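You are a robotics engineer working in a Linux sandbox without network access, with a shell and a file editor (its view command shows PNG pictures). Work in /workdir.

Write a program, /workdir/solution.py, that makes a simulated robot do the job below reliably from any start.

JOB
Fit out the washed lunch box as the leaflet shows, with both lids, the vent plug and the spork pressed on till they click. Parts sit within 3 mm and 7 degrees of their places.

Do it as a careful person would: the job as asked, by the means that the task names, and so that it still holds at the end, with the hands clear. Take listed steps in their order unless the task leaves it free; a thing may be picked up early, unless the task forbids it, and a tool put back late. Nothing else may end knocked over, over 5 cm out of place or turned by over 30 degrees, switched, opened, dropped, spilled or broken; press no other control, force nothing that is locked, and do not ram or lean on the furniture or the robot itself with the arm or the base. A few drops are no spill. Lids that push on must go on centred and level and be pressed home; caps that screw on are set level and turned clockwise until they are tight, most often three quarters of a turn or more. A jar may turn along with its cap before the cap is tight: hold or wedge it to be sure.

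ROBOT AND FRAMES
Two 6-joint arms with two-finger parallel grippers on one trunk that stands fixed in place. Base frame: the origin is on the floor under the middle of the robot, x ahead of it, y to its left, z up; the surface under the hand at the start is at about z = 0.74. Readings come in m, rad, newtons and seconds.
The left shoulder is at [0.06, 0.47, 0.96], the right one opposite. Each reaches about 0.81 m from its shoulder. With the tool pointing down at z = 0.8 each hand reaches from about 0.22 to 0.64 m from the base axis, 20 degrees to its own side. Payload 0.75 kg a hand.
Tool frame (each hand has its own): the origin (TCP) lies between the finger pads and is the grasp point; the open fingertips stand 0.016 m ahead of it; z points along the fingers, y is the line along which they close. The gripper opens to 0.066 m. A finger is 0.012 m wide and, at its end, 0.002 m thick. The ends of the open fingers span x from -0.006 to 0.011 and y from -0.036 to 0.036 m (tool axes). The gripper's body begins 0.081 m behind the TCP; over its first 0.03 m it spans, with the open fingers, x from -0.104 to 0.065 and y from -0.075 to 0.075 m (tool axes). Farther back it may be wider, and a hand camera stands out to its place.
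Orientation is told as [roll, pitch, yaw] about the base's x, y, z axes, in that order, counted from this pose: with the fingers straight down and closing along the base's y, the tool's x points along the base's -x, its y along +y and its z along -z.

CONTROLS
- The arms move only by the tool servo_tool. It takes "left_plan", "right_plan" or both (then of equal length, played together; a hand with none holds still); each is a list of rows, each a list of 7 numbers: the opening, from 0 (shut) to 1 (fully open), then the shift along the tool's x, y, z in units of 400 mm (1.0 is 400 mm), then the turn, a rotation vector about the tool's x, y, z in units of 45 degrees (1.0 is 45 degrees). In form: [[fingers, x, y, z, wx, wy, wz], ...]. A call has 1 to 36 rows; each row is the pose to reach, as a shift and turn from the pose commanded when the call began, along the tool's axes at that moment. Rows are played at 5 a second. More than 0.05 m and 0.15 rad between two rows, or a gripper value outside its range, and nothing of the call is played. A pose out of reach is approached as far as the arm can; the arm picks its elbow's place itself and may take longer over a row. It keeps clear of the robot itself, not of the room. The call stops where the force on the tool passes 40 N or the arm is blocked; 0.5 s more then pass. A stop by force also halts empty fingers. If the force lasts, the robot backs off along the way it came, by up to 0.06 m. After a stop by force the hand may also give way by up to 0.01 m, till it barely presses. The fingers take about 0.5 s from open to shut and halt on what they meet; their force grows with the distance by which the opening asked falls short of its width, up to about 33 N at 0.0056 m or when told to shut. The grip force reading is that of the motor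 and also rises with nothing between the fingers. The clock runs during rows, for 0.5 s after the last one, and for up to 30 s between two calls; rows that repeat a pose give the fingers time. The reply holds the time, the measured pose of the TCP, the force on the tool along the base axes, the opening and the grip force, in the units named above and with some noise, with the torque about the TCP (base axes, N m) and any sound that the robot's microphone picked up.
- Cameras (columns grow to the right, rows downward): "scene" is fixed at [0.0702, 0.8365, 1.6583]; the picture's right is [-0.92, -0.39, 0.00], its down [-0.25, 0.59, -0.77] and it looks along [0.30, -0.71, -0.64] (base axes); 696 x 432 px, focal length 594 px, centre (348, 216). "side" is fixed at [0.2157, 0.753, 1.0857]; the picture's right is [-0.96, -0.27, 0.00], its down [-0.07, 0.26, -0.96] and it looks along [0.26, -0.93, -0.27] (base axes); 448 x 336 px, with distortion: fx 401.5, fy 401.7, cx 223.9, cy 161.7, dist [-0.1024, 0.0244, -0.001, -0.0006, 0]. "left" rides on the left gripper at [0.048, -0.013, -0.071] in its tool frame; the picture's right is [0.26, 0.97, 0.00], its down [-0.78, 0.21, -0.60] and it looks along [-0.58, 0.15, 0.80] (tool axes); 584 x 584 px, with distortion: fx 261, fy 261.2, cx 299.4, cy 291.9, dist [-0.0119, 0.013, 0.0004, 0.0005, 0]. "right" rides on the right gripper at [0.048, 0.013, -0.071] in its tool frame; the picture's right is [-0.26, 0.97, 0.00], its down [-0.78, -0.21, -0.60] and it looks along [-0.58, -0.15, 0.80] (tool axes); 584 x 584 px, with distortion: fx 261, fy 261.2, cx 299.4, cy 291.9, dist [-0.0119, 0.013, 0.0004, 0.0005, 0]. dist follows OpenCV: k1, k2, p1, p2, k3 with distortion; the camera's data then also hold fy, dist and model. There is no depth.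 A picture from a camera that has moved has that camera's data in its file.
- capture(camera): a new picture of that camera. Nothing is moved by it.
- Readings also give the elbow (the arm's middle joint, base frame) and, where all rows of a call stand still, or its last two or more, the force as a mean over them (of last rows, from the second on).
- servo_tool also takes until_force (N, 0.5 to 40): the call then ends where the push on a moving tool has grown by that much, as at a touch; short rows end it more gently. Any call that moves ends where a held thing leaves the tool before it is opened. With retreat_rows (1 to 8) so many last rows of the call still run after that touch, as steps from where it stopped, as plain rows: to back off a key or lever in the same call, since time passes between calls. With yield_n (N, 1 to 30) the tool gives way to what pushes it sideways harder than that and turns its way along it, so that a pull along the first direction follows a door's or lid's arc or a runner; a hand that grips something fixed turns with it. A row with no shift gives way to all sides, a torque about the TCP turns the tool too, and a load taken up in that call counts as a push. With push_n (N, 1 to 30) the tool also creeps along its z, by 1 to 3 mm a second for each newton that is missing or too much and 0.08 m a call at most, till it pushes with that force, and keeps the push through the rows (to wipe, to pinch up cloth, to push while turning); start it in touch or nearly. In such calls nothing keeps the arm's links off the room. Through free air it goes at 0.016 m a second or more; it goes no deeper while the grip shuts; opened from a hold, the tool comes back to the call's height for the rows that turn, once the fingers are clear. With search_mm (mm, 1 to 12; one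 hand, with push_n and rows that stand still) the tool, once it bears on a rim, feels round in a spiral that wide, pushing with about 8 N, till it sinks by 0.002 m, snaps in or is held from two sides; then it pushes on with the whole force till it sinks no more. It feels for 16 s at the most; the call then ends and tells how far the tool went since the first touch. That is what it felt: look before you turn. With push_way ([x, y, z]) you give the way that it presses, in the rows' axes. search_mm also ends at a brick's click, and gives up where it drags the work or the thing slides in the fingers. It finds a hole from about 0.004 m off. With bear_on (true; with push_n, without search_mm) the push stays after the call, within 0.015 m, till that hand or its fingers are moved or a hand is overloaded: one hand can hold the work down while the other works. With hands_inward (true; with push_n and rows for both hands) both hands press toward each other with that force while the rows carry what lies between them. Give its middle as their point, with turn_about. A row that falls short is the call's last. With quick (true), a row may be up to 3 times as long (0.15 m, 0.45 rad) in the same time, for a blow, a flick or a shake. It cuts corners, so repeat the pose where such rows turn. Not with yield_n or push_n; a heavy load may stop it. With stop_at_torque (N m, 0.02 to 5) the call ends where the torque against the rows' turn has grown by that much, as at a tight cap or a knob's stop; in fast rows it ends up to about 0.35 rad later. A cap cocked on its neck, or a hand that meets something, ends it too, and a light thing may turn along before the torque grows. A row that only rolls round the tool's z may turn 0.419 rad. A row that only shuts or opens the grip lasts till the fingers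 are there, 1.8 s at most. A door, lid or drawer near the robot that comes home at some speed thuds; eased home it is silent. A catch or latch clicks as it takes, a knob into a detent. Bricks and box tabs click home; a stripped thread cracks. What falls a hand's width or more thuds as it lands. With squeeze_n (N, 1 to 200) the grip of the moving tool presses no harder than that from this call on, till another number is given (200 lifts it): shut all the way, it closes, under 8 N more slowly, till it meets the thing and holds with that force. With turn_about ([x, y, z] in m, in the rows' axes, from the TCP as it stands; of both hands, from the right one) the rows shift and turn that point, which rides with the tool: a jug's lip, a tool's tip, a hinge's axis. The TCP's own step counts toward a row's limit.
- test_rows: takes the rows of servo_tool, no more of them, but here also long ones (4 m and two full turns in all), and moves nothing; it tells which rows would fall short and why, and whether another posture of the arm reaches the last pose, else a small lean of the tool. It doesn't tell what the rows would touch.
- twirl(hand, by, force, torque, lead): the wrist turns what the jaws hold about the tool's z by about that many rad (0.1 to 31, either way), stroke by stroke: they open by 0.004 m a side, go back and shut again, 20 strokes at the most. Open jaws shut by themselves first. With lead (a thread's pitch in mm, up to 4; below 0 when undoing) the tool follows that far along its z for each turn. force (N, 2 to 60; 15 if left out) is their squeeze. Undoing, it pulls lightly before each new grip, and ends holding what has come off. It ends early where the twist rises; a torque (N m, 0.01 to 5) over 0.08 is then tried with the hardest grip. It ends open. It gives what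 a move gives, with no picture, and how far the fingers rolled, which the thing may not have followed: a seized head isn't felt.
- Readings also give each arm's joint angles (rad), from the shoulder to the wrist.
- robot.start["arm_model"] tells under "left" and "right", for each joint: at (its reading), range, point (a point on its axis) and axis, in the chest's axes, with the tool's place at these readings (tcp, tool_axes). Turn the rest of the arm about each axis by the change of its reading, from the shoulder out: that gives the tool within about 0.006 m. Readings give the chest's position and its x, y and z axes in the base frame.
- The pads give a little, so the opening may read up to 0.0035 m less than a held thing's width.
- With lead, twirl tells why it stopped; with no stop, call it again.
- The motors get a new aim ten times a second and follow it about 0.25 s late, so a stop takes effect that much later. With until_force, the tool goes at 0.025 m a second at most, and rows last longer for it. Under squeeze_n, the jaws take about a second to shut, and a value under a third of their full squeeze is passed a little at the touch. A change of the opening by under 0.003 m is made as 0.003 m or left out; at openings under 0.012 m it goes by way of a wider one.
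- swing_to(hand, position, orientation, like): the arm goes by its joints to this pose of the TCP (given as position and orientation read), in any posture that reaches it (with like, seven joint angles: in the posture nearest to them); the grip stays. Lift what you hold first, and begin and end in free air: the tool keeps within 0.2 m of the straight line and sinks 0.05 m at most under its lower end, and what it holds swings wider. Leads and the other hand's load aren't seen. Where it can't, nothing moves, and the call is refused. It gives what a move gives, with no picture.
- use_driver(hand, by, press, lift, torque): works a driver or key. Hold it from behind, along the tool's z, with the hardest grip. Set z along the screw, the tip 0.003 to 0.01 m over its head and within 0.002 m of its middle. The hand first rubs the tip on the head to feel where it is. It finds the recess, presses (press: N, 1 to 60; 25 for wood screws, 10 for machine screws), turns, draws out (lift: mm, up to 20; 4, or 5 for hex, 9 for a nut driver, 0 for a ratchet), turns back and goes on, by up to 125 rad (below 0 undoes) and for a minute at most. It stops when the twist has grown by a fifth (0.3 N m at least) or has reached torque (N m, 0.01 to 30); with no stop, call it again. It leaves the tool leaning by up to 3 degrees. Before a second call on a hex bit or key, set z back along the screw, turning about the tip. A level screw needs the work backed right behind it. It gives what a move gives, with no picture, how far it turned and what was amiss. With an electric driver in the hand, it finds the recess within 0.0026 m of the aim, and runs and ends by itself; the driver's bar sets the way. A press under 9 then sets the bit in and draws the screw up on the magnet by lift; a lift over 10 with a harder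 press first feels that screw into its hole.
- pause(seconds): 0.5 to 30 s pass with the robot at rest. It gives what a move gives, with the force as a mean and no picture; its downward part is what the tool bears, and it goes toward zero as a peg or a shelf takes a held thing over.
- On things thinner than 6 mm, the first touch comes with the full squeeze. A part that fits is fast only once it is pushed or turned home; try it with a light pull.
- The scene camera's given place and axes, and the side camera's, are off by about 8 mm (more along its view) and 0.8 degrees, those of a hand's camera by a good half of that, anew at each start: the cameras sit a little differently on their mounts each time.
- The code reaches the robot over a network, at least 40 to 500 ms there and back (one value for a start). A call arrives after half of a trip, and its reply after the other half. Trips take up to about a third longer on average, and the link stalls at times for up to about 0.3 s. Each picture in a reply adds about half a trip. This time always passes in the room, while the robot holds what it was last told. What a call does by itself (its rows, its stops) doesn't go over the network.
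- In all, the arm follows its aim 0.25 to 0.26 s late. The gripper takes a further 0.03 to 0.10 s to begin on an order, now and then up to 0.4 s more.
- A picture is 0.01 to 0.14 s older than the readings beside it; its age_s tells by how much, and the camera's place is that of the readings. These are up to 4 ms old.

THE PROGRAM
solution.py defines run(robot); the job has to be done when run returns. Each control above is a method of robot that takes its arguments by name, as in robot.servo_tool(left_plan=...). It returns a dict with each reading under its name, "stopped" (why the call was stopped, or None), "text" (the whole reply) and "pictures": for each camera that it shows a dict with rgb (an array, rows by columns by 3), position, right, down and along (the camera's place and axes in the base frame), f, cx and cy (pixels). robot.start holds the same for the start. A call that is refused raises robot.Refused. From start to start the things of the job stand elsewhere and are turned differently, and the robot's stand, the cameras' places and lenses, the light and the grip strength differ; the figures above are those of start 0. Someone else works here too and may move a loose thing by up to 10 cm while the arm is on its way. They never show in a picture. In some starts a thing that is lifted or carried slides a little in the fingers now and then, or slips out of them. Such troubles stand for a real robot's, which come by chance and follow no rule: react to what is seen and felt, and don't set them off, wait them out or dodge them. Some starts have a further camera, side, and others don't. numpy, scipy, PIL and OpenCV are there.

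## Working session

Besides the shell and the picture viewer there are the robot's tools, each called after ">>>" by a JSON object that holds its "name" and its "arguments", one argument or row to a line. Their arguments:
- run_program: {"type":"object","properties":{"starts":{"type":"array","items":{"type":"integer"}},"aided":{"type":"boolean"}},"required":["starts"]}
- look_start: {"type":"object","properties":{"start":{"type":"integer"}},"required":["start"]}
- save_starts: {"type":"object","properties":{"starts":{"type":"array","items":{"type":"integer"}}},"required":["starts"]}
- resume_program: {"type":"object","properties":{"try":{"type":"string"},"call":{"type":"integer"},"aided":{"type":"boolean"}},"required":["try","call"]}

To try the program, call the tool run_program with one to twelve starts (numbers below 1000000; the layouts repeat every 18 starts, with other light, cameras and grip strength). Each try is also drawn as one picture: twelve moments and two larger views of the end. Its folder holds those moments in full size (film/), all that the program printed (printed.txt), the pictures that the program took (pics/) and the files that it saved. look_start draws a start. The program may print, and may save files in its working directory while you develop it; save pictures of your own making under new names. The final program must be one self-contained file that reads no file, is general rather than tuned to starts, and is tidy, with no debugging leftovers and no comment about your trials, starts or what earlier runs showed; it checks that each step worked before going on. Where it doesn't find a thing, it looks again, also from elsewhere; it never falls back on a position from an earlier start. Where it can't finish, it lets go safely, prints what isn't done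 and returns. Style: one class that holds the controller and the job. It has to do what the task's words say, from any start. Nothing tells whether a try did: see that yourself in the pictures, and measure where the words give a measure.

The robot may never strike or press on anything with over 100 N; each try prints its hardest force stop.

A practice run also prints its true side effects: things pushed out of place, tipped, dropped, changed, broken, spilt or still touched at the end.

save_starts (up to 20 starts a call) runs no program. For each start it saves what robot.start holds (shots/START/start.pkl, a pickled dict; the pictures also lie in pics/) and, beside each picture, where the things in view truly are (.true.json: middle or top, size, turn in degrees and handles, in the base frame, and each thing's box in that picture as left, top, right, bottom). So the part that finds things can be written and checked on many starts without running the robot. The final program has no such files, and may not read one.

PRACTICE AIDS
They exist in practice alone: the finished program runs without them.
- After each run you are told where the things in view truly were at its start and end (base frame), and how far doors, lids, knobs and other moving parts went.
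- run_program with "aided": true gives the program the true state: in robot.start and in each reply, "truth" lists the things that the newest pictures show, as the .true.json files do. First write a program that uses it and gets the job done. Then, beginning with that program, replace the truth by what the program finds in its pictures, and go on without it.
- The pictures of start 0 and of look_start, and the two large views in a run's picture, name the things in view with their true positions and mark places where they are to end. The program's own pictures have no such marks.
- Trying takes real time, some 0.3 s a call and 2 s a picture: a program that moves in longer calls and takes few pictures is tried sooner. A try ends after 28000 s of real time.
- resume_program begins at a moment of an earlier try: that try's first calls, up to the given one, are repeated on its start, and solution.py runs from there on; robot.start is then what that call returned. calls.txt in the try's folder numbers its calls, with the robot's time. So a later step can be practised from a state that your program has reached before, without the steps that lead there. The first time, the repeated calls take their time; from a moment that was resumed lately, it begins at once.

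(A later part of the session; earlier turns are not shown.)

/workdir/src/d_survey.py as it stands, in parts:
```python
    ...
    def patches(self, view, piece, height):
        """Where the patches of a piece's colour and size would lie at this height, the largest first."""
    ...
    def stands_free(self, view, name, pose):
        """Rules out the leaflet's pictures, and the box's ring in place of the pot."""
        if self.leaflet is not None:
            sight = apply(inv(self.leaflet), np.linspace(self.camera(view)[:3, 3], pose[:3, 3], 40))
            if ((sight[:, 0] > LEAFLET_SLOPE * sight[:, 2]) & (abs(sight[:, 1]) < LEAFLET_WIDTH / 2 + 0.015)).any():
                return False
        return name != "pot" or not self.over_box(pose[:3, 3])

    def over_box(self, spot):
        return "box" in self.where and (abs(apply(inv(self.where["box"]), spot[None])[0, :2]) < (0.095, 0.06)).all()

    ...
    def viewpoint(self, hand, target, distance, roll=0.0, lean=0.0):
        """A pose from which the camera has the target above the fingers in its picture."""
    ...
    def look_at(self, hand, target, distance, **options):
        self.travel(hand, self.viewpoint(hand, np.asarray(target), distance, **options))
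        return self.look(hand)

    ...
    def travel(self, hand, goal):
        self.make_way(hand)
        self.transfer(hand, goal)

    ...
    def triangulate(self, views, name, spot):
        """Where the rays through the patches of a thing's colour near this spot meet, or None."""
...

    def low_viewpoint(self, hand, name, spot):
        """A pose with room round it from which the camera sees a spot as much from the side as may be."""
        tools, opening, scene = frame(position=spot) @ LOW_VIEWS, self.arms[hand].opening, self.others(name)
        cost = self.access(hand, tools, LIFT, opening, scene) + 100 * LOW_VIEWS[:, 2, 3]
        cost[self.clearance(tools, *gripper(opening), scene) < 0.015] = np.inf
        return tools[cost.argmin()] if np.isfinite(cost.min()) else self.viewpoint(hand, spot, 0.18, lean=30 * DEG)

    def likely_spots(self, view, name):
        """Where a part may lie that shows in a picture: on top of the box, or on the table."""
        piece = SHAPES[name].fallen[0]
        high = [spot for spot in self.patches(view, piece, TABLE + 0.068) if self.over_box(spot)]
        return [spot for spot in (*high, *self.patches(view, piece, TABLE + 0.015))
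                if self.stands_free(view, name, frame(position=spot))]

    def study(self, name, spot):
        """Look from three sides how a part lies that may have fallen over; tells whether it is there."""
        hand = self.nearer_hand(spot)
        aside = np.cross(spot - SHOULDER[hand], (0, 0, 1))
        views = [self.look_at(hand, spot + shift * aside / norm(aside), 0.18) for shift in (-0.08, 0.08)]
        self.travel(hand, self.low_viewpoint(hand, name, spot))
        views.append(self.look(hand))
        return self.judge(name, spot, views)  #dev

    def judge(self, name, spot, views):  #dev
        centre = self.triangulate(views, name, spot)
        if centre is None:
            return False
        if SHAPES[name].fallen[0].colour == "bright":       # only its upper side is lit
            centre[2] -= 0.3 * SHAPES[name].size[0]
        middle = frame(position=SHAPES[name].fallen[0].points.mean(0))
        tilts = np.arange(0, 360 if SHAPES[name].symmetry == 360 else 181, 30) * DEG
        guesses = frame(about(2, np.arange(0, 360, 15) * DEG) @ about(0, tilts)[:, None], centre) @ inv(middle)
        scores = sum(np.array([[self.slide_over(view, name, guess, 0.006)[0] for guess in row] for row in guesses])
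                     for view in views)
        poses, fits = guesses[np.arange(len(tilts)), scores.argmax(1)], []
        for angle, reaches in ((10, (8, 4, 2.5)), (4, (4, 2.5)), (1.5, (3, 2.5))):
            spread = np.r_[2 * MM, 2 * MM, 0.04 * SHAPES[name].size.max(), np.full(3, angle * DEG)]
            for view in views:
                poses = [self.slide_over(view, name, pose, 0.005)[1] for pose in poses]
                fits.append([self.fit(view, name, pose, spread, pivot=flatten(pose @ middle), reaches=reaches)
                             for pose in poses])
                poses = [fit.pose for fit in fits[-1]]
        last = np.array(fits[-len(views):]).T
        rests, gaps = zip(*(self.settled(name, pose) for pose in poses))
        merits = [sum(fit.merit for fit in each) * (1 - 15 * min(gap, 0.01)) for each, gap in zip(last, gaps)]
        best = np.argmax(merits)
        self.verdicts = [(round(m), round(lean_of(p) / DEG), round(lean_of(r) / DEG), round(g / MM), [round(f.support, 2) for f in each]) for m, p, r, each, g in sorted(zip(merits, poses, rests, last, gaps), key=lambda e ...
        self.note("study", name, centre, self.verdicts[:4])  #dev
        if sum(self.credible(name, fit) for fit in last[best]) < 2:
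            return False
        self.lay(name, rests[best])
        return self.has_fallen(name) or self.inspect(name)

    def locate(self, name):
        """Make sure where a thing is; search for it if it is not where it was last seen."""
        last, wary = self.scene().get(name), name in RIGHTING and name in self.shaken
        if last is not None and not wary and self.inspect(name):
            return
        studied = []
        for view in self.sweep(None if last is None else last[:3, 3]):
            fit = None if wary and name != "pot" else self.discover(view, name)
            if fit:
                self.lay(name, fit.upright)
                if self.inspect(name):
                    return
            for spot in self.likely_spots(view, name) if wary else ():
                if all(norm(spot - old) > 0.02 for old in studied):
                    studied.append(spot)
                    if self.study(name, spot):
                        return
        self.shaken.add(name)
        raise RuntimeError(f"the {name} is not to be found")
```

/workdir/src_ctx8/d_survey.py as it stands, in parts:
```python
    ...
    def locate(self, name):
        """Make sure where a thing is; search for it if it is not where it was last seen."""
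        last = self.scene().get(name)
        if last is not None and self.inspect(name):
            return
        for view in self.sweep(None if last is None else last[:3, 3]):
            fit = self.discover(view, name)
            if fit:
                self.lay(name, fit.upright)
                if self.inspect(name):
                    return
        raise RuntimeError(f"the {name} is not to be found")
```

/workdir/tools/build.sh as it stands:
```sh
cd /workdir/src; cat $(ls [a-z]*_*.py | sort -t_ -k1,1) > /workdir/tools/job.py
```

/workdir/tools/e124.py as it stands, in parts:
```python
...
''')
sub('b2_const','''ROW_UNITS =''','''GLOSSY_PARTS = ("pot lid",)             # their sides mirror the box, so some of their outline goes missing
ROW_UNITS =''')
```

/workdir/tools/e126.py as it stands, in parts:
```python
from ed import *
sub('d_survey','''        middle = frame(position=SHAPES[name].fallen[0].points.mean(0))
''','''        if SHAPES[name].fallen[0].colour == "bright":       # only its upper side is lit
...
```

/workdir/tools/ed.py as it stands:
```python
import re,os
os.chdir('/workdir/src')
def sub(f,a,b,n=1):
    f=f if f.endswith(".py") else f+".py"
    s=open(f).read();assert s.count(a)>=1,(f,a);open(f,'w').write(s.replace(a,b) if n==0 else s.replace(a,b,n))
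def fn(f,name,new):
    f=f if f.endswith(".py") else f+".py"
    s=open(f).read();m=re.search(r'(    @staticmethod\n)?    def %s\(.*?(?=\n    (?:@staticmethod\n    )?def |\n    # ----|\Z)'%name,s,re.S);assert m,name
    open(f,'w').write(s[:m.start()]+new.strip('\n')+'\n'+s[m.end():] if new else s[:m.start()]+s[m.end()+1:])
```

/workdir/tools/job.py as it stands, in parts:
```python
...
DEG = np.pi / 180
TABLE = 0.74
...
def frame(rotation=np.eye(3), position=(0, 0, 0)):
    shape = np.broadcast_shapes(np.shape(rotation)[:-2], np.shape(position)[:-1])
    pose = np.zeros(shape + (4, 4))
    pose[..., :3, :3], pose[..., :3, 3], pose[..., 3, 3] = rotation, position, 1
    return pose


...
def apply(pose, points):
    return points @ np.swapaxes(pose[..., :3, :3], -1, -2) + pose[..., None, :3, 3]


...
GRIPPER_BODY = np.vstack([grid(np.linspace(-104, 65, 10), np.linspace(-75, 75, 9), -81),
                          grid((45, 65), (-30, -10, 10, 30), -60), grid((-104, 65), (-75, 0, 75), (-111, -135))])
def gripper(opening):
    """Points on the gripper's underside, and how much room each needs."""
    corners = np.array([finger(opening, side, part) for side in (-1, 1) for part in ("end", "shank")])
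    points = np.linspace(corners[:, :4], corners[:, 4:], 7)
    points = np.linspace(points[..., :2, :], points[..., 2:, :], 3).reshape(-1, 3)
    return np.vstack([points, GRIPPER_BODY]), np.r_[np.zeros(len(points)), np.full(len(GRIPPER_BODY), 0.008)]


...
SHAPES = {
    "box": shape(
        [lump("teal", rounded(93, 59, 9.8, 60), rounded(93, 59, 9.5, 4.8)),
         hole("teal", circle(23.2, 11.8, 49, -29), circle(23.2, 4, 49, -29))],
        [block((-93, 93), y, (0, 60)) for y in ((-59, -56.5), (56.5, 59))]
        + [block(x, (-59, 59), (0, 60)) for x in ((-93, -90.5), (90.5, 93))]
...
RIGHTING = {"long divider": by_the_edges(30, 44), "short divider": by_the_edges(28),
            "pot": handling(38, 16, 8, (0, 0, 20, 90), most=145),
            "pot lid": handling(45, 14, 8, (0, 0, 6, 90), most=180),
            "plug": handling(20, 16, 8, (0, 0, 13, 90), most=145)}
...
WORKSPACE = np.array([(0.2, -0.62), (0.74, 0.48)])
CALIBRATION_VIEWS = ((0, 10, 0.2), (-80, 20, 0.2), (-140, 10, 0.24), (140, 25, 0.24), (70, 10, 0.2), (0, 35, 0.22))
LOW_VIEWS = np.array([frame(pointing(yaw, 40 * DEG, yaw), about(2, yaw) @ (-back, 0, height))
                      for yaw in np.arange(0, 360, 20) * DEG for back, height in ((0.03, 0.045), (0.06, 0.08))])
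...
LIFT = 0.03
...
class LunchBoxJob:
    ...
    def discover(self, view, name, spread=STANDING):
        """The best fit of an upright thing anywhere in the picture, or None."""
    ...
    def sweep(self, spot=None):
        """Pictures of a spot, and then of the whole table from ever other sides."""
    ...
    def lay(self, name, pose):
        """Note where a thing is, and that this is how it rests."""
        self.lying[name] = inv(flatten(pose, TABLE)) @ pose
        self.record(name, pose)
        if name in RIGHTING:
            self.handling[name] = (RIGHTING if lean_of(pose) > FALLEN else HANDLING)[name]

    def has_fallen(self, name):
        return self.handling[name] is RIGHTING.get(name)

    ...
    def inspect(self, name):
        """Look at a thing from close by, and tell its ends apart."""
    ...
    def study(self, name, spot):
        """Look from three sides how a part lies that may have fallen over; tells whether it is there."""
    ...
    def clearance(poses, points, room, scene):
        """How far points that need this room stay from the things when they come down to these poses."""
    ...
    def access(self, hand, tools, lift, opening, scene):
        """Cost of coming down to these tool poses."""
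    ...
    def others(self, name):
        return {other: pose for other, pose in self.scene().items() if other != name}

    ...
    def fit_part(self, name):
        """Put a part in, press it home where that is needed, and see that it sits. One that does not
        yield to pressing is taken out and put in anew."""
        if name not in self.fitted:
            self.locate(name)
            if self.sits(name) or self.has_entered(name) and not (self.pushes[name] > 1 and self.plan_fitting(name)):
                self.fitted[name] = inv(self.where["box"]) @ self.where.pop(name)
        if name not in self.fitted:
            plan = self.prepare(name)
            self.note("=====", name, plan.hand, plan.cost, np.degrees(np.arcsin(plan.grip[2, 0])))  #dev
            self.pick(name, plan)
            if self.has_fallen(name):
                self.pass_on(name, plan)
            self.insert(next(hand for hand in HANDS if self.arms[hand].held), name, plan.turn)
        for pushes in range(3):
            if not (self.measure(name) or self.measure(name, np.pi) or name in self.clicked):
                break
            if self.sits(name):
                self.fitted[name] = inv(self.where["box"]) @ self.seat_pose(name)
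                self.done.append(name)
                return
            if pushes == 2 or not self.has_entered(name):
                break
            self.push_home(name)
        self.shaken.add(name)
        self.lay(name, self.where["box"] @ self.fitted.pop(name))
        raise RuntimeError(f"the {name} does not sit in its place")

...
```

```bash
cd /workdir; cat src/f_hand.py
```

```text
    # ------------------------------------------------------------ handling

    def track(self, view, name, radius=0.012):
        """Update a thing's pose from a picture, searching within the radius; tells whether it is there."""
        pose = self.at_rest(name)
        fit = unmoved = self.fit(view, name, pose, UNMOVED)
        if radius and (fit.support < 0.9 or fit.count < 80):
            fits = [self.search(view, name, pose, radius)]
            if max(fit.support, fits[0].support) < 0.8:
                fits += [self.fit(view, name, level(x * MM, y * MM, 0) @ pose) for x in (-5, 5) for y in (-5, 5)]
            fit = max([unmoved] + fits, key=lambda fit: fit.merit + 4 * (fit is unmoved))
        self.note("track", name, fit.count, fit.support, step_of(inv(self.scene()[name]) @ fit.pose), fit.doubt, fit.bleed, "" if fit is unmoved else "wide")  #dev
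        if not self.credible(name, fit):
            return False
        self.record(name, fit.pose)
        return True

    def turned_round(self, view, name):
        """Tell the ends of a part apart by where its colour shows; true if they had been mistaken."""
        if SHAPES[name].symmetry != 360 or name == "box" or self.has_fallen(name):
            return False
        pieces, pose = SHAPES[name].pieces, self.scene()[name]
        flipped = self.fit(view, name, pose @ frame(about(2, np.pi))).pose
        evidence = (2 * ramp(self.colour_map(view, pieces[0].colour, True), 0.1, 0.6) - 1) * (1 - view.fingers)
        scores = [np.sum(evidence * self.paint(view, [apply(inv(self.camera(view)) @ each, piece.points)
                                                      for piece in pieces if piece.colour == pieces[0].colour]))
                  for each in (pose, flipped)]
        self.note("flip", float(scores[0] - scores[1]))  #dev
        if scores[1] < scores[0] + 10:
            return False
        self.record(name, flipped)
        return True

    def check_grip(self, view, jostled=False):
        """Measure how the held thing lies in the fingers; tells whether it has slid or tilted there."""
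        arm, tool = self.arms[view.hand], self.true_pose(view.hand, view.joints)
        pads, believed, fresh = tool @ frame(position=PAD - (0, 0, 0.003)), tool @ inv(arm.grip), not arm.in_view
        if not self.holds(view.hand):
            raise RuntimeError(f"the {arm.held} has slipped out of the fingers")

        def refit(drop, tilt, spread, reaches):
            start = raised(pads, -drop * MM) @ frame(about(1, tilt * DEG))
            fit = self.fit(view, arm.held, start @ inv(pads) @ believed, spread, pivot=start, reaches=reaches)
            fit.merit = fit.count * fit.support * (1 - 0.003 * abs(drop) - 0.005 * abs(tilt) - 0.05 * (drop * tilt != 0))
            return fit

        fit = steady = refit(0, 0, PICKED, (7, 4, 2.5)) if fresh else refit(0, 0, IN_HAND, (3, 2.5))
        if steady.support < (0.5 if arm.held in GLOSSY_PARTS else 0.8):
            tilts = (0, -4, 4, -8, 8, -14, 14, -22, 22) if jostled or steady.support < 0.4 else (0,)
            best = max((refit(drop, tilt, PICKED if fresh else SLIPPED, (4, 2.5))
                        for drop in (0, 3, 6, 9, 12, -3, -6) for tilt in tilts), key=lambda fit: fit.merit)
            slip = step_of(inv(pads) @ best.pose @ inv(believed) @ pads)
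            self.note("  other", best.count, best.support, slip)  #dev
            if (best.support > max(0.7, steady.support + 0.1) and best.count > max(0.75 * arm.in_view, steady.count)
                    and (fresh or norm(slip[:3]) > 2.5 * MM or abs(slip[4]) > 3 * DEG)):
                fit = best
        self.note("grip", arm.held, steady.count, steady.support, steady.step, steady.bleed, "" if fit is steady else "SLID")  #dev
        if fit.support < 0.25:
            raise RuntimeError(f"the {arm.held} lies askew in the fingers")
        if fit.support > 0.7 and (fresh or fit is not steady or norm(fit.step[3:]) > 0.9 * DEG):
            spin = 0 if SHAPES[arm.held].symmetry else yaw_of(inv(believed) @ fit.pose)
            arm.grip, arm.in_view = frame(about(2, spin)) @ inv(fit.pose) @ tool, fit.count
        return fit is not steady

    def holds(self, hand):
        return self.reading[hand + "_width"] > 0.8 * MM

    def straddle(self, hand, name, grip):
        """Bring the open fingers down on both sides of a thing; returns the tool's goal."""
        goal, how = self.where[name] @ grip, self.handling[name]
        self.travel(hand, raised(goal, SAFE_HEIGHT - goal[2, 3]))
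        self.set_opening(hand, how.width + how.gap)
        self.move(hand, raised(goal, LIFT))
        view = self.look(hand)
        if not self.track(view, name) or self.turned_round(view, name):
            raise RuntimeError(f"the {name} does not lie as expected")
        goal = self.where[name] @ grip
        self.approach(hand, raised(goal, LIFT - 0.012), 2 * MM)
        if not self.lower(hand, goal, 1 * MM) and self.miss(hand)[2] < -0.0035 - abs(goal[2, 1]) * how.gap / 2:
            raise RuntimeError(f"the fingers do not get down beside the {name}")
        if how.sink:
            self.lower(hand, raised(goal, -how.sink), 3 * MM, 0.002)
        else:
            self.relax(hand)
        return goal

    def close_on(self, hand, name, grip, goal):
        """Shut the fingers, which are meant to be at the goal, and take the thing to be held with this grip."""
        arm, how = self.arms[hand], self.handling[name]
        along = (inv(goal) @ self.tool(hand))[:3, 3] * (1, 0, 1)
        width = self.set_opening(hand, 0)
        tilt = turn_of((inv(goal) @ self.tool(hand))[:3, :3])[1]
        self.note("closed", width / MM, np.r_[along], tilt / DEG, self.reading[hand + "_gripper_force"])  #dev
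        if abs(width - how.width + MM) > 2 * MM + how.sink / 3:
            raise RuntimeError(f"the fingers did not close on the {name}")
        arm.held, arm.grip, arm.in_view = name, grip @ frame(about(1, tilt), along), 0

    def pick(self, name, plan):
        hand, arm = plan.hand, self.arms[plan.hand]
        self.lying[name] = self.lying.get(name, np.eye(4)) @ inv(self.where[name]) @ plan.source
        self.where[name] = plan.source
        if name in TIPPY_PARTS:
            self.shaken.add(name)
        goal = self.straddle(hand, name, plan.grip)
        self.close_on(hand, name, plan.grip, goal)
        arm.source = self.where.pop(name)
        self.rise(hand, LIFT)
        arm.goal = raised(goal, LIFT)
        self.check_grip(self.look(hand))

    def draw_back(self, hand, opening):
        """Open the fingers in free air, and draw the tool back along its own axis."""
        self.set_opening(hand, opening)
        self.rise(hand, 0.07, axes=self.tool(hand)[:3, :3] @ DOWN)
        self.arms[hand].goal = self.tool(hand)

    def pass_on(self, name, plan):
        """Hold out a divider that is held by its edges, and take it by its tab with the other hand."""
        giver, taker, opening = self.arms[plan.hand], self.arms[plan.taker], HANDLING[name].width + 0.025
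        self.carry(plan.hand, plan.meeting)
        self.check_grip(self.look(plan.hand))
        self.set_opening(plan.taker, opening)
        grip = plan.turned @ plan.new_grip
        try:
            self.move(plan.taker, *(self.scene()[name] @ grip @ frame(position=(0, 0, -back)) for back in (0.07, 0.035)))
            fit = self.search(self.look(plan.taker), name, self.scene()[name], 0.012, spread=PASSED)
            self.note("passed", fit.count, fit.support, step_of(inv(self.scene()[name]) @ fit.pose), fit.doubt, self.miss(plan.taker))  #dev
            if fit.support < 0.4:
                raise RuntimeError(f"the {name} is not seen in the other hand")
            goal = fit.pose @ grip
            if not self.lower(plan.taker, goal, 1 * MM, 0.01, goal[:3, :3] @ DOWN):
                raise RuntimeError(f"the fingers do not get round the {name}")
            self.relax(plan.taker)
            self.handling[name] = HANDLING[name]
            self.close_on(plan.taker, name, plan.new_grip, goal)
        except RuntimeError:
            self.handling[name] = RIGHTING[name]
            self.draw_back(plan.taker, opening)
            raise
        giver.held = giver.grip = None
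        spots, cost = self.free_spots(name, self.where["box"], 360)
        taker.source = spots[np.argmin(cost + self.access(plan.taker, spots @ taker.grip, LIFT, opening, self.others(name)))]
        self.draw_back(plan.hand, RIGHTING[name].width + RIGHTING[name].release)
        self.make_way(plan.taker)
        self.check_grip(self.look(plan.taker))

    def carry(self, hand, target):
        """Take the held thing over the top of everything to above the target, turning it on the way."""
        arm, shoulder = self.arms[hand], SHOULDER[hand]
        start, goal = arm.goal, target @ arm.grip
        height = max(SAFE_HEIGHT - 0.02, goal[2, 3] + 0.012)
        first, last = (self.joints_for(hand, pose) for pose in (start, goal))
        swing = yaw_of(goal[:, 1:]) - yaw_of(start[:, 1:])
        tilt = turn_of(about(2, swing) @ start[:3, :3] @ goal[:3, :3].T)
        rough = (last - first)[0] - (last - first)[5]
        swing = rough + wrap(swing - rough)
        share = np.linspace(0, 1, 4 + int(max(abs(swing), norm(tilt)) / 0.2))
        ends = [complex(*(pose[:2, 3] - shoulder[:2])) for pose in (start, goal)]
        spots = ends[0] * (ends[1] / ends[0]) ** share
        poses = frame(about(2, swing * (share - 1)) @ turn(np.outer(1 - share, tilt)) @ goal[:3, :3],
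                      np.c_[spots.real + shoulder[0], spots.imag + shoulder[1], np.full(len(share), height)])
        self.make_way(hand)
        self.move(hand, *(self.within_reach(hand, pose) for pose in poses))

    def track_veiled_box(self, view, afresh):
        """Update the box's pose from its outline, which shows faintly through the held lid."""
        seen_from, box = inv(self.camera(view)) @ self.scene()["lid"], flatten(self.where["box"], TABLE)
        opaque = self.paint(view, [apply(seen_from, piece.points) for piece in SHAPES["lid"].pieces])
        view.fingers = view.fingers | cv2.dilate(opaque, np.ones((21, 21), np.uint8))
        shifts = (0, -5 * MM, 5 * MM) if afresh else (0,)
        fit = max((self.fit_pieces(view, VEILED_BOX, box @ level(x, y, 0), STANDING if afresh else UNMOVED,
                                   self.others("box"), reaches=(8 if afresh else 4, 4, 2.5))
                   for x in shifts for y in shifts), key=lambda fit: fit.merit)
        self.note("veiled", fit.count, fit.support, step_of(inv(self.where["box"]) @ fit.pose), fit.doubt, fit.bleed)  #dev
        if not self.credible("box", fit) or fit.doubt[:2].max() > 0.6 * MM:
            return False
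        self.where["box"] = fit.pose
        return True

    def beacon(self):
        """The thing by which the box is located."""
        return "lid" if "lid" in self.fitted else "box"

    def sight(self, hand, afresh=False, jostled=False):
        """Look at the held part and its host; tells whether the part has slid in the fingers.
        Close to its place the part may hide the host."""
        view, name = self.look(hand), self.arms[hand].held
        slid, host = self.check_grip(view, jostled), self.beacon()
        close = (self.scene()[name] - self.seat_pose(name))[2, 3] < SEATS[name].stops[0] - 0.008
        if name == "lid":
            seen = close or self.track_veiled_box(view, afresh)
        else:
            seen = self.track(view, host, 0 if close else 0.03 if afresh else 0.012) or close
        if not seen and (afresh or name not in BULKY_PARTS):
            raise RuntimeError(f"the {host} is not where it was")
        return slid

    def line_up(self, hand, offset, height, tolerance, jostled=False):
        """Hold the part at this height over its place, as the camera sees the two."""
        arm = self.arms[hand]
        for _ in range(4):
            self.approach(hand, raised(self.seat_pose(arm.held) @ offset, height) @ arm.grip, tolerance)
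            self.sight(hand, jostled=jostled)
            arm.goal = raised(self.seat_pose(arm.held) @ offset, height) @ arm.grip
            miss = self.miss(hand)
            self.note("line up", height / MM, miss)  #dev
            if norm(miss[:2]) < 2.5 * tolerance and norm(miss[3:]) < 3 * DEG:
                self.lower(hand, arm.goal, tolerance)
                return
        raise RuntimeError(f"the {arm.held} does not line up with its place")

    def height_over_seat(self, hand):
        """How far the held part's underside is above its place; a tilt counts for a little,
        as the part may give in the fingers."""
        name = self.arms[hand].held
        corners = grid((-500, 500), (-500, 500), 0) * SHAPES[name].size
        heights = apply(inv(self.seat_pose(name)) @ self.scene()[name], corners)[:, 2]
        return min(heights.max(), heights.mean() + 0.0012 + 0.1 * (name in DIVIDERS))

    def slide_in(self, hand, offset, jostled):
        """Bring the part down to its place, looking on the way; tells whether it got there."""
        arm, place = self.arms[hand], SEATS[self.arms[hand].held]

        def goal(height, skew=0.0):
            return raised(self.seat_pose(arm.held) @ offset @ frame(about(2, skew)), height) @ arm.grip

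        if place.skew:
            skew = max((-place.skew, place.skew), key=lambda skew: self.slack(hand, goal(place.stops[0], skew)))
            self.line_up(hand, offset @ frame(about(2, skew)), place.stops[0], 1 * MM, jostled)
            if not self.lower(hand, goal(place.stops[1], skew), 1 * MM, 0.005) or self.sight(hand):
                return False
            self.move(hand, goal(place.stops[1]))
            if self.sight(hand):
                return False
            self.lower(hand, goal(place.stops[1]), 0.6 * MM, 0.003)
            if self.lower(hand, goal(0.03), 1.5 * MM, 0.003):
                self.lower(hand, goal(place.drop or -0.008), 3 * MM, 0.005)
        else:
            self.line_up(hand, offset, place.stops[0], 1.5 * MM, jostled)
            self.line_up(hand, offset, place.stops[1], 0.7 * MM)
            self.lower(hand, goal(-0.008), 3 * MM, 0.003)
            self.check_grip(self.look(hand), jostled=True)
        self.note("sunk", self.height_over_seat(hand) / MM, step_of(inv(self.seat_pose(arm.held) @ offset) @ self.scene()[arm.held]))  #dev
        return self.height_over_seat(hand) < place.within

    def press(self, hand, most, travel):
        """Push down, harder and harder and yielding to the sides, till it clicks or the tool has sunk too far."""
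        arm, snaps, start = self.arms[hand], self.snaps, self.tool(hand)[2, 3]
        give = jacobian(hand, self.joints(hand), self.working_point(hand))[:3] / STIFFNESS
        for _ in range(20):
            *sideways, upward = self.reading[hand + "_wrist_force"]
            wanted = most - upward
            if self.snaps > snaps or wanted < 1 or self.tool(hand)[2, 3] < start - travel:
                break
            push = np.r_[0.6 * np.array(sideways), -min(wanted, 5 if wanted > 14 else 2.5)]
            if not self.follow(hand, [arm.aim + push @ give]):
                break
            self.note("  press", self.miss(hand), self.reading[hand + "_wrist_force"])  #dev
        self.relax(hand)

    def release(self, hand):
        """Let go and draw the hand up."""
        arm, how = self.arms[hand], self.handling[self.arms[hand].held]
        self.relax(hand)
        arm.held = arm.grip = None
        self.set_opening(hand, how.width + how.release)
        self.rise(hand, 0.045)
        arm.goal = raised(arm.goal, 0.045)

    def push_home(self, name):
        """Press with the fingertips on the top of a part that has entered its place; a round one is
        kept level by holding them apart."""
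        tools, opening = self.scene()[name] @ PRESSING[name], 0 if SHAPES[name].symmetry else 0.4 * SHAPES[name].size[0]
        costs = {hand: self.access(hand, tools, LIFT, opening, self.others(name)) + 8 * ramp(-tools[:, 2, 2], 1, 0.7)
                 + 0.2 * norm(tools - self.arms[hand].goal, axis=(1, 2)) for hand in HANDS}
        hand = min(costs, key=lambda hand: costs[hand].min())
        if np.isinf(costs[hand].min()):
            raise RuntimeError(f"the {name} cannot be pressed")
        arm, spot, snaps = self.arms[hand], PRESSING[name][costs[hand].argmin()], self.snaps
        self.pushes[name] += 1
        self.set_opening(hand, opening)
        self.travel(hand, raised(self.scene()[name] @ spot, LIFT))
        if not self.track(self.look(hand), self.beacon()):
            raise RuntimeError(f"the {self.beacon()} is not where it was")
        goal = self.scene()[name] @ spot
        self.approach(hand, raised(goal, 0.009), 1 * MM)
        self.lower(hand, raised(goal, -0.008 - SEATS[name].drop), 3 * MM, 0.003)
        if self.miss(hand)[2] < -0.012 - SEATS[name].drop - SEATS[name].within:
            raise RuntimeError(f"something is in the way over the {name}")
        self.press(hand, 38 if SEATS[name].clicks else 10, 0.006)
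        self.rise(hand, LIFT)
        arm.goal = raised(goal, LIFT)
        if self.snaps > snaps:
            self.clicked.add(name)

    def click_in(self, hand, retried):
        """Press the held part on; tells whether it has clicked, or after a retry is at least deep
        enough to stay by itself."""
        snaps = self.snaps
        self.press(hand, 34, self.height_over_seat(hand) + 0.003)
        if self.snaps == snaps:
            self.check_grip(self.look(hand), jostled=True)
        return self.snaps > snaps or (retried and self.height_over_seat(hand) < 0.0045)

    def insert(self, hand, name, turned):
        place, snaps = SEATS[name], self.snaps
        for attempt, (x, y) in enumerate(((0, 0), (0, 0), (0, 1.5), (0, -1.5), (1.5, 0), (-1.5, 0))):
            if not attempt or name in BULKY_PARTS:
                hover = raised(self.seat_pose(name) @ turned, place.stops[0])
                aside = 0.04 * (hover @ self.arms[hand].grip)[:3, 0] * (1, 1, 0) * (name in BULKY_PARTS)
                self.carry(hand, frame(position=aside) @ hover)
                self.sight(hand, afresh=True, jostled=attempt > 0)
            entered = self.slide_in(hand, level(x * MM, y * MM, 0) @ turned, attempt > 0)
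            if self.snaps > snaps or (entered and (not place.clicks or self.click_in(hand, attempt > 0))):
                break
            self.note("BLOCKED")  #dev
            self.rise(hand, place.stops[0] + 0.008 - (self.scene()[name] - self.seat_pose(name))[2, 3])
        else:
            raise RuntimeError(f"the {name} does not go into its place")
        self.release(hand)
        self.fitted[name], self.pushes[name] = inv(self.where["box"]) @ self.seat_pose(name), 0
        if self.snaps > snaps:
            self.clicked.add(name)
        self.note("snaps", self.snaps - snaps)  #dev

    def measure(self, name, roll=0.0):
        """Look how a part lies in its place; tells whether it is there. A divider, which may have
        jammed in its guides, is looked at from the side."""
        seat, jams = self.seat_pose(name), [(0, 0)]
        target = seat[:3, 3] + (0, 0, 0.03)
        hand = min(HANDS, key=lambda hand: norm(target - self.arms[hand].goal[:3, 3]))
        if name in DIVIDERS:
            outward = target - SHOULDER[hand]
            target = target - 0.08 * np.sign(outward @ seat[:3, 1]) * np.cos(roll) * seat[:3, 1]
            roll = wrap(2 * (yaw_of(seat) - np.arctan2(outward[1], outward[0]))) / 2
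            jams += [(height, tilt) for height in (3, 6, 9, 12, 16) for tilt in (0, -5, 5)]
        view = self.look_at(hand, target, 0.17, roll=roll)
        if not self.track(view, self.beacon(), 0.03):
            raise RuntimeError(f"the {self.beacon()} is not where it was")
        seat = self.seat_pose(name)
        fits = [self.fit(view, name, raised(seat, height * MM) @ frame(about(1, tilt * DEG)),
                         GUIDED if name in DIVIDERS else SEATED, reaches=(4, 3, 2.5)) for height, tilt in jams]
        if name not in DIVIDERS:
            fits.append(self.search(view, name, seat, 0.015, spread=SEATED * (4, 4, 1, 1, 1, 3)))
        fit = max(fits, key=lambda fit: fit.merit * (1.15 if fit is fits[0] else 1))
        self.note("measure", name, fits[0].count, fits[0].support, fit.count, fit.support, step_of(inv(seat) @ fit.pose), fit.doubt)  #dev
        if fit.support < 0.4 or fit.count < 12:
            return False
        if name not in self.clicked:
            self.fitted[name] = inv(self.where["box"]) @ fit.pose
        return True

    def is_near_seat(self, name, shift, height, angle):
        """Whether a part is within this shift, height and angle of its place."""
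        offsets = inv(self.seat_pose(name) @ SHAPES[name].turns) @ self.scene()[name]
        twist = abs(yaw_of(offsets)).min() if SHAPES[name].symmetry else 0
        return (norm(offsets[0, :2, 3]) < shift and abs(offsets[0, 2, 3]) < height
                and np.hypot(twist, lean_of(offsets[0])) < angle)

    def set_down(self, hand, target):
        """Lower the held thing from above the target till it rests, and let it go."""
        name, goal = self.arms[hand].held, target @ self.arms[hand].grip
        self.approach(hand, raised(goal, 0.008), 2 * MM)
        self.lower(hand, raised(goal, -0.008), 4 * MM, 0.003)
        self.release(hand)
        self.lay(name, target)

    def shift(self, name, target, plan):
        """Take a thing to another place on the table, and see where it has come to rest."""
        self.pick(name, plan)
        self.carry(plan.hand, target @ plan.turn)
        self.check_grip(self.look(plan.hand))
        self.set_down(plan.hand, target @ plan.turn)
        if name in self.shaken or not self.track(self.look(plan.hand), name):
            self.locate(name)

    def drag(self, name):
        """Slide a part along under the shut fingertips, and see where it has come to rest."""
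        plan = self.plan_dragging(name)
        if not plan:
            raise RuntimeError(f"there is no way to move the {name}")
        self.note("===== drag", name, plan.hand, plan.cost, plan.path[0, :3, 3], plan.path[-1, :3, 3], lean_of(plan.path[0]) / DEG)  #dev
        hand, arm = plan.hand, self.arms[plan.hand]
        self.set_opening(hand, 0)
        self.travel(hand, raised(plan.path[0], LIFT))
        self.shaken.add(name)
        self.lower(hand, raised(plan.path[0], 0.006), 2 * MM)
        self.lower(hand, raised(plan.path[0], -0.006), 4 * MM, 0.003)
        self.note("  on top", self.miss(hand), self.reading[hand + "_wrist_force"])  #dev
        for pose in raised(plan.path[1:], -0.01 - self.miss(hand)[2]):
            self.move(hand, pose)
            self.note("  dragged", self.miss(hand), self.reading[hand + "_wrist_force"])  #dev
        self.where[name] = plan.end
        self.relax(hand)
        self.rise(hand, LIFT)
        arm.goal = raised(arm.goal, LIFT)
        self.locate(name)

    def tow(self, plan):
        """Draw the rack along by a divider that stands between its pegs."""
        hand, arm, how = plan.hand, self.arms[plan.hand], self.handling[plan.name]
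        self.straddle(hand, plan.name, plan.grip)
        start = self.where[plan.name]
        width = self.set_opening(hand, 0)
        self.note("tow", width / MM, plan.way / MM, plan.yaw / DEG)  #dev
        if self.holds(hand):
            self.rise(hand, 0.004)
            for share in (0.25, 0.5, 0.75, 1):
                self.move(hand, start @ level(0, share * plan.way, 0.004, share * plan.yaw) @ plan.grip)
                self.note("  towed", self.miss(hand), self.reading[hand + "_wrist_force"])  #dev
            self.lower(hand, raised(arm.goal, -0.004), 4 * MM, 0.003)
            shift = flatten(self.tool(hand) @ inv(plan.grip), start[2, 3]) @ inv(start)
            self.where.update({name: shift @ self.where[name] for name in (*self.racked(), "rack")})
        self.relax(hand)
        self.set_opening(hand, how.width + how.gap)
        self.rise(hand, LIFT)
        arm.goal = raised(arm.goal, LIFT)
```

```bash
cd /workdir/tools; cat > e127.py <<'E'
from ed import *
sub('b2_const','CALIBRATION_VIEWS =','LEFT_BOUND = 0.38       # beyond it stand things that do not belong to the job\nCALIBRATION_VIEWS =')
fn('d_survey','low_viewpoint','''
    def low_viewpoint(self, hand, name, spot):
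        """A pose with room round it from which the camera sees a spot as much from the side as may be."""
        tools, opening, scene = frame(position=spot) @ LOW_VIEWS, self.arms[hand].opening, self.others(name)
        cost = self.access(hand, tools, LIFT, opening, scene) + 100 * LOW_VIEWS[:, 2, 3]
        cost[self.clearance(tools, *gripper(opening), scene) < 0.015] = np.inf
        cost[apply(tools, GRIPPER_BODY)[..., 1].max(-1) > LEFT_BOUND] = np.inf
        return tools[cost.argmin()] if np.isfinite(cost.min()) else self.viewpoint(hand, spot, 0.18, lean=30 * DEG)
''')
fn('d_survey','likely_spots','''
    def likely_spots(self, view, name, last):
        """Where a part may lie that shows in a picture, on top of the box or on the table: the two
        spots nearest to where it was last."""
        piece = SHAPES[name].fallen[0]
        high = [spot for spot in self.patches(view, piece, TABLE + 0.068) if self.over_box(spot)]
        spots = [spot for spot in (*high, *self.patches(view, piece, TABLE + 0.015))
                 if self.over_table(spot) and self.stands_free(view, name, frame(position=spot))]
        return sorted(spots, key=lambda spot: norm(spot - last))[:2]

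    def over_table(self, spot):
        """Whether a point is over the part of the table that belongs to the job, and at most as high as the box."""
        x, _, z = apply(inv(self.table_edge), spot[None])[0]
        return x > 0 and spot[1] < LEFT_BOUND and -0.008 < z < 0.1
''')
sub('d_survey','''for shift in (-0.08, 0.08)]
        self.travel(hand, self.low_viewpoint(hand, name, spot))
''','''for shift in (-0.06, 0.06)]
        centre = self.triangulate(views, name, spot)
        if centre is None or not self.over_table(centre):
            return False
        self.travel(hand, self.low_viewpoint(hand, name, spot))
''')
sub('d_survey','self.look_at(hand, spot + shift * aside / norm(aside), 0.18)','self.look_at(hand, spot + shift * aside / norm(aside), 0.19)')
sub('d_survey','''        centre = self.triangulate(views, name, spot)
        if centre is None:
            return False
        if SHAPES''','''        centre = self.triangulate(views, name, spot)
        if SHAPES''')
sub('d_survey','self.likely_spots(view, name) if wary','self.likely_spots(view, name, last[:3, 3]) if wary')
sub('d_survey','''        last, wary = self.scene().get(name), name in RIGHTING and name in self.shaken
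''','''        last = self.scene().get(name)
        wary = last is not None and name in RIGHTING and name in self.shaken
''')
E
python e127.py; sh build.sh; grep -n "def locate" -A22 ../src/d_survey.py; cat stub_drop.py; cat devjob.py | head -120; grep -a "dropped" ../runs/055_start*/full.txt | cut -c1-140 | head -30
```

```text
305:    def locate(self, name):
306-        """Make sure where a thing is; search for it if it is not where it was last seen."""
307-        last = self.scene().get(name)
308-        wary = last is not None and name in RIGHTING and name in self.shaken
309-        if last is not None and not wary and self.inspect(name):
310-            return
311-        studied = []
312-        for view in self.sweep(None if last is None else last[:3, 3]):
313-            fit = None if wary and name != "pot" else self.discover(view, name)
314-            if fit:
315-                self.lay(name, fit.upright)
316-                if self.inspect(name):
317-                    return
318-            for spot in self.likely_spots(view, name, last[:3, 3]) if wary else ():
319-                if all(norm(spot - old) > 0.02 for old in studied):
320-                    studied.append(spot)
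321-                    if self.study(name, spot):
322-                        return
323-        self.shaken.add(name)
324-        raise RuntimeError(f"the {name} is not to be found")
import sys; sys.path.insert(0,'/workdir/tools')
from devjob import *
def body(J,T):
    J.survey();J.persist(J.arrange);mark(J,T,'arrange')
    rng=np.random.default_rng(int(abs(T.start['left_position'][0])*1e6))
    for n in ('pot','pot lid','spork','ice pack','plug'):
        for rep in range(3 if n in('pot','pot lid','spork') else 1):
            try:
                J.locate(n)
                plan=J.plan(n,raised(J.where[n],0),LIFT,J.picks(n))
                if not plan: print('no plan',n);break
                J.pick(n,plan);src=J.arms[plan.hand].source
                tgt=raised(J.seat_pose(n,J.where['box']),.06) if rep==0 else raised(frame(position=np.r_[rng.uniform(-.06,.0),np.sign(src[1,3])*rng.uniform(-.05,.15),0])@src,.06)
                drop_in_carry(J,plan.hand,tgt@plan.turn,int(rng.integers(4,7)))
            except RuntimeError as e: print('Setback',e)
            J.let_go();J.look_at(plan.hand,J.where[n][:3,3],.3)
            print('FELL',n,tinfo(T,n),(inv(T.true('box'))@T.true(n))[:2,3]/MM)
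            if tinfo(T,n)['tilt']>20: break
        mark(J,T,'dropped '+n)
def run(robot): full(robot,None,body)
"""logging wrapper used while developing"""
import sys,pickle,traceback,time
sys.path.insert(0,'/workdir/tools')
from off import *
class Tap:
    def __init__(s,robot): s.r=robot;s.start=robot.start;s.Refused=robot.Refused;s.calls=[];s.truth={t['name']:t for t in robot.start.get('truth',[])};s.job=None;s.marks={}
    def __getattr__(s,n):
        def f(**kw):
            r=getattr(s.r,n)(**kw);rec=dict(r);J=s.job
            for t in r.get('truth') or []: s.truth[t['name']]=t
            if rec.get('pictures'):
                rec['pictures']={k:{**p,'rgb':cv2.imencode('.png',p['rgb'])[1]} for k,p in rec['pictures'].items()}
            st=state(J) if J is not None and n=='capture' else None
            s.calls.append((n,kw,rec,st));return r
        return f
    def true(s,name): return tpose(list(s.truth.values()),name)
def state(J): return pickle.dumps({k:v for k,v in vars(J).items() if k not in('robot','views','mapped','maps') and not callable(v) and not(k=='reading' and v is J.robot.start)})
def upgrade(J,st):
    vars(J).update(st)
    if 'handled' in st and 'shaken' not in st: J.shaken=set(st['handled'])&set(TIPPY_PARTS)
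    J.handling={n:(RIGHTING if len(h.grips)!=len(HANDLING[n].grips) else HANDLING)[n] for n,h in J.handling.items()}
    for n,z in st.get('feet',{}).items(): J.lying.setdefault(n,raised(np.eye(4),z))
def mark(J,T,label):
    J.reading=T.pause(seconds=.5);T.calls[-1]=T.calls[-1][:3]+(state(J),);print('MARK',label,len(T.calls))
    T.marks[len(T.calls)]=dict(state=T.calls[-1][3],truth=dict(T.truth),label=label);pickle.dump(dict(start=T.start,marks=T.marks),open('marks.pkl','wb'))
def devrun(robot,body,cls=None,resume=None):
    T=Tap(robot)
    if resume:
        D=pickle.load(open(glob.glob(f'/workdir/runs/{resume[0]}*')[0]+'/marks.pkl','rb'));M=D['marks'][resume[1]]
        J=(cls or LunchBoxJob)(SimpleNamespace(start=D['start']));J.robot=T;upgrade(J,pickle.loads(M['state']));T.start=D['start']
        T.calls=[('old',{},{},None)]*resume[1];T.truth={**M['truth'],**T.truth};T.marks={k:m for k,m in D['marks'].items() if k<=resume[1]}
    else: J=(cls or LunchBoxJob)(T)
    T.job=J
    try: body(J,T)
    except BaseException: traceback.print_exc(file=sys.stdout)
    finally: pickle.dump(dict(start=T.start,calls=T.calls,arms=J.arms,where=J.where),open('log.pkl','wb'))
def compare(J,T):
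    G=J.where['box']@inv(T.true('box'))
    for n in SHAPES:
        t=T.true(n)
        if t is None: continue
        if n not in J.where: print('  MISSING',n);continue
        d=inv(G@t)@J.where[n];s=SHAPES[n].symmetry
        print('  %s %s yaw %.1f'%(n,(d[:3,3]/MM).round(1),((yaw_of(d)/DEG+s/2)%s-s/2) if s else 0),end=';')
    print()
def load(run):
    D=pickle.load(open(glob.glob(f'/workdir/runs/{run}*')[0]+'/log.pkl','rb'));return D
def shots(D): return [i for i,c in enumerate(D['calls']) if c[0]=='capture']
def viewat(D,i,final=False):
    """job state and view at call i"""
    J=LunchBoxJob(SimpleNamespace(start=D['start']));n,kw,rec,st=D['calls'][i];st=pickle.loads(st)
    if isinstance(st,dict): upgrade(J,st)
    else: J.arms,J.where,rd=st;J.reading=rd or J.reading
    if final:
        for h in HANDS: J.arms[h].errors=D['arms'][h].errors
    h=kw['camera'];p=dict(rec['pictures'][h]);p['rgb']=cv2.imdecode(p['rgb'],1)
    return J,J.view_of(h,p,J.reading[h+'_width']),rec.get('truth')
def trace(D):
    """commanded and measured joints after every motion call"""
    J=LunchBoxJob(SimpleNamespace(start=D['start']));aim={h:J.read_pose(h) for h in HANDS};out=[]
    for i,(n,kw,rec,st) in enumerate(D['calls']):
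        if n=='capture':continue
        J.reading=rec
        if n=='servo_tool':
            h=[k for k in kw if k.endswith('_plan')][0][:-5];aim[h]=aim[h]@nudge(np.array(kw[h+'_plan'][-1][1:])*ROW_UNITS)
            if rec['stopped']:aim[h]=J.read_pose(h)
            out.append(SimpleNamespace(i=i,h=h,cmd=joints_of(h,aim[h]),q=J.joints(h),aim=aim[h],pose=J.read_pose(h),rec=rec,rows=len(kw[h+'_plan'])))
    return out
np.set_printoptions(precision=1,suppress=True,linewidth=200)
def rel(T,name,host='box'):
    t=next(t for t in T.truth.values() if t['name']==TN.get(name,name));d=inv(T.true(host))@T.true(name);print('TRUE',name,d[:3,3]/MM,round(yaw_of(d)/DEG),'tilt',t['tilt'],t['foot_top_z'])
class DevJob(LunchBoxJob):
    def stage(s,label):
        T=s.robot
        if T.truth:
            if label=='survey': compare(s,T)
            elif label in SEATS:
                try: rel(T,label,'lid' if SEATS[label].host=='lid' else 'box')
                except Exception as e: print('no truth',e)
        mark(s,T,label)
def find_mark(robot,*runs):
    for f in sorted(f for r in runs for f in glob.glob(f'/workdir/runs/{r}*/marks.pkl')):
        for k,m in pickle.load(open(f,'rb'))['marks'].items():
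            r=pickle.loads(m['state']).get('reading')
            if r and np.allclose(r['left_position']+r['right_position'],list(robot.start['left_position'])+list(robot.start['right_position']),atol=1e-3): return f.split('/')[-2],k
    raise SystemExit('no mark')
def full(robot,resume=None,body=None):
    import contextlib
    def rest(J,T):
        if not resume: return J.run()
        J.survey=lambda:None
        if resume[2:]!=('arrange',): J.arrange0=J.arrange
        first=J.persist
        def persist(step,*a):
            if step.__name__=='arrange' and resume[2:]!=('arrange',): return
            if a and a[0] in J.fitted and (not SEATS[a[0]].clicks or a[0] in J.clicked): return
            return first(step,*a)
        J.persist=persist;J.run()
    with open('full.txt','w',buffering=1) as f, contextlib.redirect_stdout(f): devrun(robot,body or rest,DevJob,resume and resume[:2])
    print(''.join(l for l in open('full.txt') if l.startswith(('Setback','Given','The lunch','Trace')))[-400:])
def drop_in_carry(J,hand,target,row):
    """practice: let go in mid carry"""
    arm=J.arms[hand];name=arm.held;play=J.play
    def cut(h,path,opening=None,**o):
        if h!=hand or len(path)<4: return play(h,path,opening,**o)
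        k=min(row if row>=1 else int(row*len(path)),len(path)-1);batch=np.array(path[:k+2]);w=J.reading[h+'_width']
        rows=[[0 if i<k-1 else min((w+.012)/FULL_OPENING,1),*(step_of(s)/ROW_UNITS).tolist()] for i,s in enumerate(inv(tool_pose(h,arm.aim))@tool_pose(h,batch))]
        J.reading=J.robot.servo_tool(**{h+'_plan':rows+rows[-1:]*2});arm.aim=batch[-1];arm.goal=J.tool(h);J.play=play
        J.set_opening(h,0);print('DROPPED',name,'row',k,'of',len(path));raise RuntimeError('dropped on purpose')
    J.play=cut
    try: LunchBoxJob.carry(J,hand,target)
    finally: del J.play
def tinfo(T,name):
    t=next(t for t in T.truth.values() if t['name']==TN.get(name,name));return {k:v for k,v in t.items() if k not in('name','box','size')}
../runs/055_start0/full.txt:Setback dropped on purpose
../runs/055_start0/full.txt:MARK dropped pot 178
../runs/055_start0/full.txt:Setback dropped on purpose
../runs/055_start0/full.txt:MARK dropped pot lid 200
../runs/055_start0/full.txt:Setback dropped on purpose
../runs/055_start0/full.txt:MARK dropped spork 225
../runs/055_start0/full.txt:Setback dropped on purpose
../runs/055_start0/full.txt:MARK dropped ice pack 249
../runs/055_start0/full.txt:Setback dropped on purpose
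../runs/055_start0/full.txt:MARK dropped plug 272
../runs/055_start12/full.txt:Setback dropped on purpose
../runs/055_start12/full.txt:MARK dropped pot 105
../runs/055_start12/full.txt:Setback dropped on purpose
../runs/055_start12/full.txt:Setback dropped on purpose
../runs/055_start12/full.txt:Setback dropped on purpose
../runs/055_start12/full.txt:MARK dropped pot lid 175
../runs/055_start12/full.txt:Setback dropped on purpose
../runs/055_start12/full.txt:Setback dropped on purpose
../runs/055_start12/full.txt:Setback dropped on purpose
../runs/055_start12/full.txt:MARK dropped spork 241
../runs/055_start12/full.txt:Setback dropped on purpose
../runs/055_start12/full.txt:MARK dropped ice pack 264
../runs/055_start12/full.txt:Setback dropped on purpose
../runs/055_start12/full.txt:MARK dropped plug 311
../runs/055_start14/full.txt:Setback dropped on purpose
../runs/055_start14/full.txt:Setback dropped on purpose
../runs/055_start14/full.txt:Setback dropped on purpose
../runs/055_start14/full.txt:MARK dropped pot 154
../runs/055_start14/full.txt:Setback dropped on purpose
../runs/055_start14/full.txt:Setback dropped on purpose
```

```bash
cd /workdir/tools; cat > e128.py <<'E'
from ed import *
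fn('d_survey','locate','''
    def locate(self, name):
        """Make sure where a thing is; search for it if it is not where it was last seen. A part that
        may have fallen over is studied, unless it is the pot and plainly stands."""
        last = self.scene().get(name)
        wary = last is not None and name in RIGHTING and name in self.shaken
        plain, studied = not wary or name == "pot" and not self.has_fallen(name), []
        if last is not None and plain and self.inspect(name):
            return
        for view in self.sweep(None if last is None else last[:3, 3]):
            fit = self.discover(view, name) if plain else None
            if fit:
                self.lay(name, fit.upright)
                if self.inspect(name):
                    return
            for spot in self.likely_spots(view, name, last[:3, 3]) if wary else ():
                if all(norm(spot - old) > 0.02 for old in studied):
                    studied.append(spot)
                    if self.study(name, spot):
                        return
        self.shaken.add(name)
        raise RuntimeError(f"the {name} is not to be found")
''')
sub('g_job','''or name in self.clicked):
                break
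''','''or name in self.clicked):
                self.shaken.add(name)
                break
''')
sub('g_job','''        self.shaken.add(name)
        self.lay(name, self.where["box"] @ self.fitted.pop(name))''','''        self.lay(name, self.where["box"] @ self.fitted.pop(name))''')
E
python e128.py; sh build.sh; for d in ../runs/055_*; do echo $d; grep -a "FELL pot\|MARK dropped pot" $d/full.txt | cut -c1-150; done
```

```text
../runs/055_start0
FELL pot {'centre': [0.456, 0.127, 0.759], 'yaw': 57.0, 'tilt': 90, 'foot_top_z': [0.736, 0.782]} [ 105. -127.]
MARK dropped pot 178
FELL pot lid {'centre': [0.335, 0.319, 0.746], 'yaw': 128.0, 'tilt': 180, 'foot_top_z': [0.74, 0.752]} [297.  -6.]
MARK dropped pot lid 200
../runs/055_start12
FELL pot {'centre': [0.576, 0.002, 0.759], 'yaw': 82.0, 'tilt': 90, 'foot_top_z': [0.735, 0.784]} [ 29.5 258.6]
MARK dropped pot 105
FELL pot lid {'centre': [0.364, 0.163, 0.746], 'yaw': -124.0, 'tilt': 0, 'foot_top_z': [0.74, 0.752]} [-127.8   43.8]
FELL pot lid {'centre': [0.364, 0.174, 0.746], 'yaw': -124.0, 'tilt': 0, 'foot_top_z': [0.74, 0.752]} [-138.8   43.6]
FELL pot lid {'centre': [0.401, 0.166, 0.746], 'yaw': -109.0, 'tilt': 0, 'foot_top_z': [0.74, 0.752]} [-131.4   80.7]
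MARK dropped pot lid 175
../runs/055_start14
FELL pot {'centre': [0.457, 0.085, 0.76], 'yaw': 64.0, 'tilt': 0, 'foot_top_z': [0.74, 0.78]} [  51.7 -131.9]
FELL pot {'centre': [0.481, 0.014, 0.76], 'yaw': 53.0, 'tilt': 0, 'foot_top_z': [0.74, 0.78]} [ -19.7 -154.7]
FELL pot {'centre': [0.5, 0.0, 0.76], 'yaw': 49.0, 'tilt': 0, 'foot_top_z': [0.74, 0.78]} [ -34.  -173.4]
MARK dropped pot 154
FELL pot lid {'centre': [0.44, 0.27, 0.746], 'yaw': -169.0, 'tilt': 0, 'foot_top_z': [0.74, 0.752]} [ 237.  -118.2]
FELL pot lid {'centre': [0.438, 0.272, 0.746], 'yaw': -176.0, 'tilt': 0, 'foot_top_z': [0.74, 0.752]} [ 239.  -116.2]
FELL pot lid {'centre': [0.518, 0.284, 0.746], 'yaw': -169.0, 'tilt': 0, 'foot_top_z': [0.74, 0.752]} [ 249.6 -196.4]
MARK dropped pot lid 212
../runs/055_start2
FELL pot {'centre': [0.439, 0.085, 0.759], 'yaw': -169.0, 'tilt': 90, 'foot_top_z': [0.734, 0.784]} [ -23. -121.]
MARK dropped pot 223
FELL pot lid {'centre': [0.348, -0.341, 0.746], 'yaw': -60.0, 'tilt': 0, 'foot_top_z': [0.74, 0.752]} [ 68. 305.]
FELL pot lid {'centre': [0.368, -0.371, 0.746], 'yaw': -63.0, 'tilt': 0, 'foot_top_z': [0.74, 0.752]} [ 48. 335.]
FELL pot lid {'centre': [0.362, -0.398, 0.746], 'yaw': -58.0, 'tilt': 0, 'foot_top_z': [0.74, 0.752]} [ 54. 362.]
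MARK dropped pot lid 291
../runs/055_start4
FELL pot {'centre': [0.435, 0.214, 0.76], 'yaw': -12.0, 'tilt': 0, 'foot_top_z': [0.74, 0.78]} [ 79. 173.]
FELL pot {'centre': [0.403, 0.224, 0.76], 'yaw': -27.0, 'tilt': 0, 'foot_top_z': [0.74, 0.78]} [ 47. 183.]
FELL pot {'centre': [0.399, 0.224, 0.76], 'yaw': -24.0, 'tilt': 0, 'foot_top_z': [0.74, 0.78]} [ 43. 183.]
MARK dropped pot 156
FELL pot lid {'centre': [0.359, 0.153, 0.746], 'yaw': 75.0, 'tilt': 0, 'foot_top_z': [0.74, 0.752]} [  3. 112.]
FELL pot lid {'centre': [0.36, 0.153, 0.746], 'yaw': 75.0, 'tilt': 0, 'foot_top_z': [0.74, 0.752]} [  4. 112.]
FELL pot lid {'centre': [0.341, 0.18, 0.746], 'yaw': 83.0, 'tilt': 0, 'foot_top_z': [0.74, 0.752]} [-15. 139.]
MARK dropped pot lid 226
../runs/055_start6
FELL pot {'centre': [0.387, -0.154, 0.76], 'yaw': -7.0, 'tilt': 0, 'foot_top_z': [0.74, 0.78]} [-137.  -57.]
FELL pot {'centre': [0.358, -0.25, 0.759], 'yaw': -17.0, 'tilt': 90, 'foot_top_z': [0.734, 0.785]} [-233.  -28.]
MARK dropped pot 166
FELL pot lid {'centre': [0.342, 0.123, 0.746], 'yaw': 79.0, 'tilt': 0, 'foot_top_z': [0.74, 0.752]} [140. -12.]
FELL pot lid {'centre': [0.372, 0.103, 0.746], 'yaw': 6.0, 'tilt': 180, 'foot_top_z': [0.74, 0.752]} [121. -42.]
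MARK dropped pot lid 210
```

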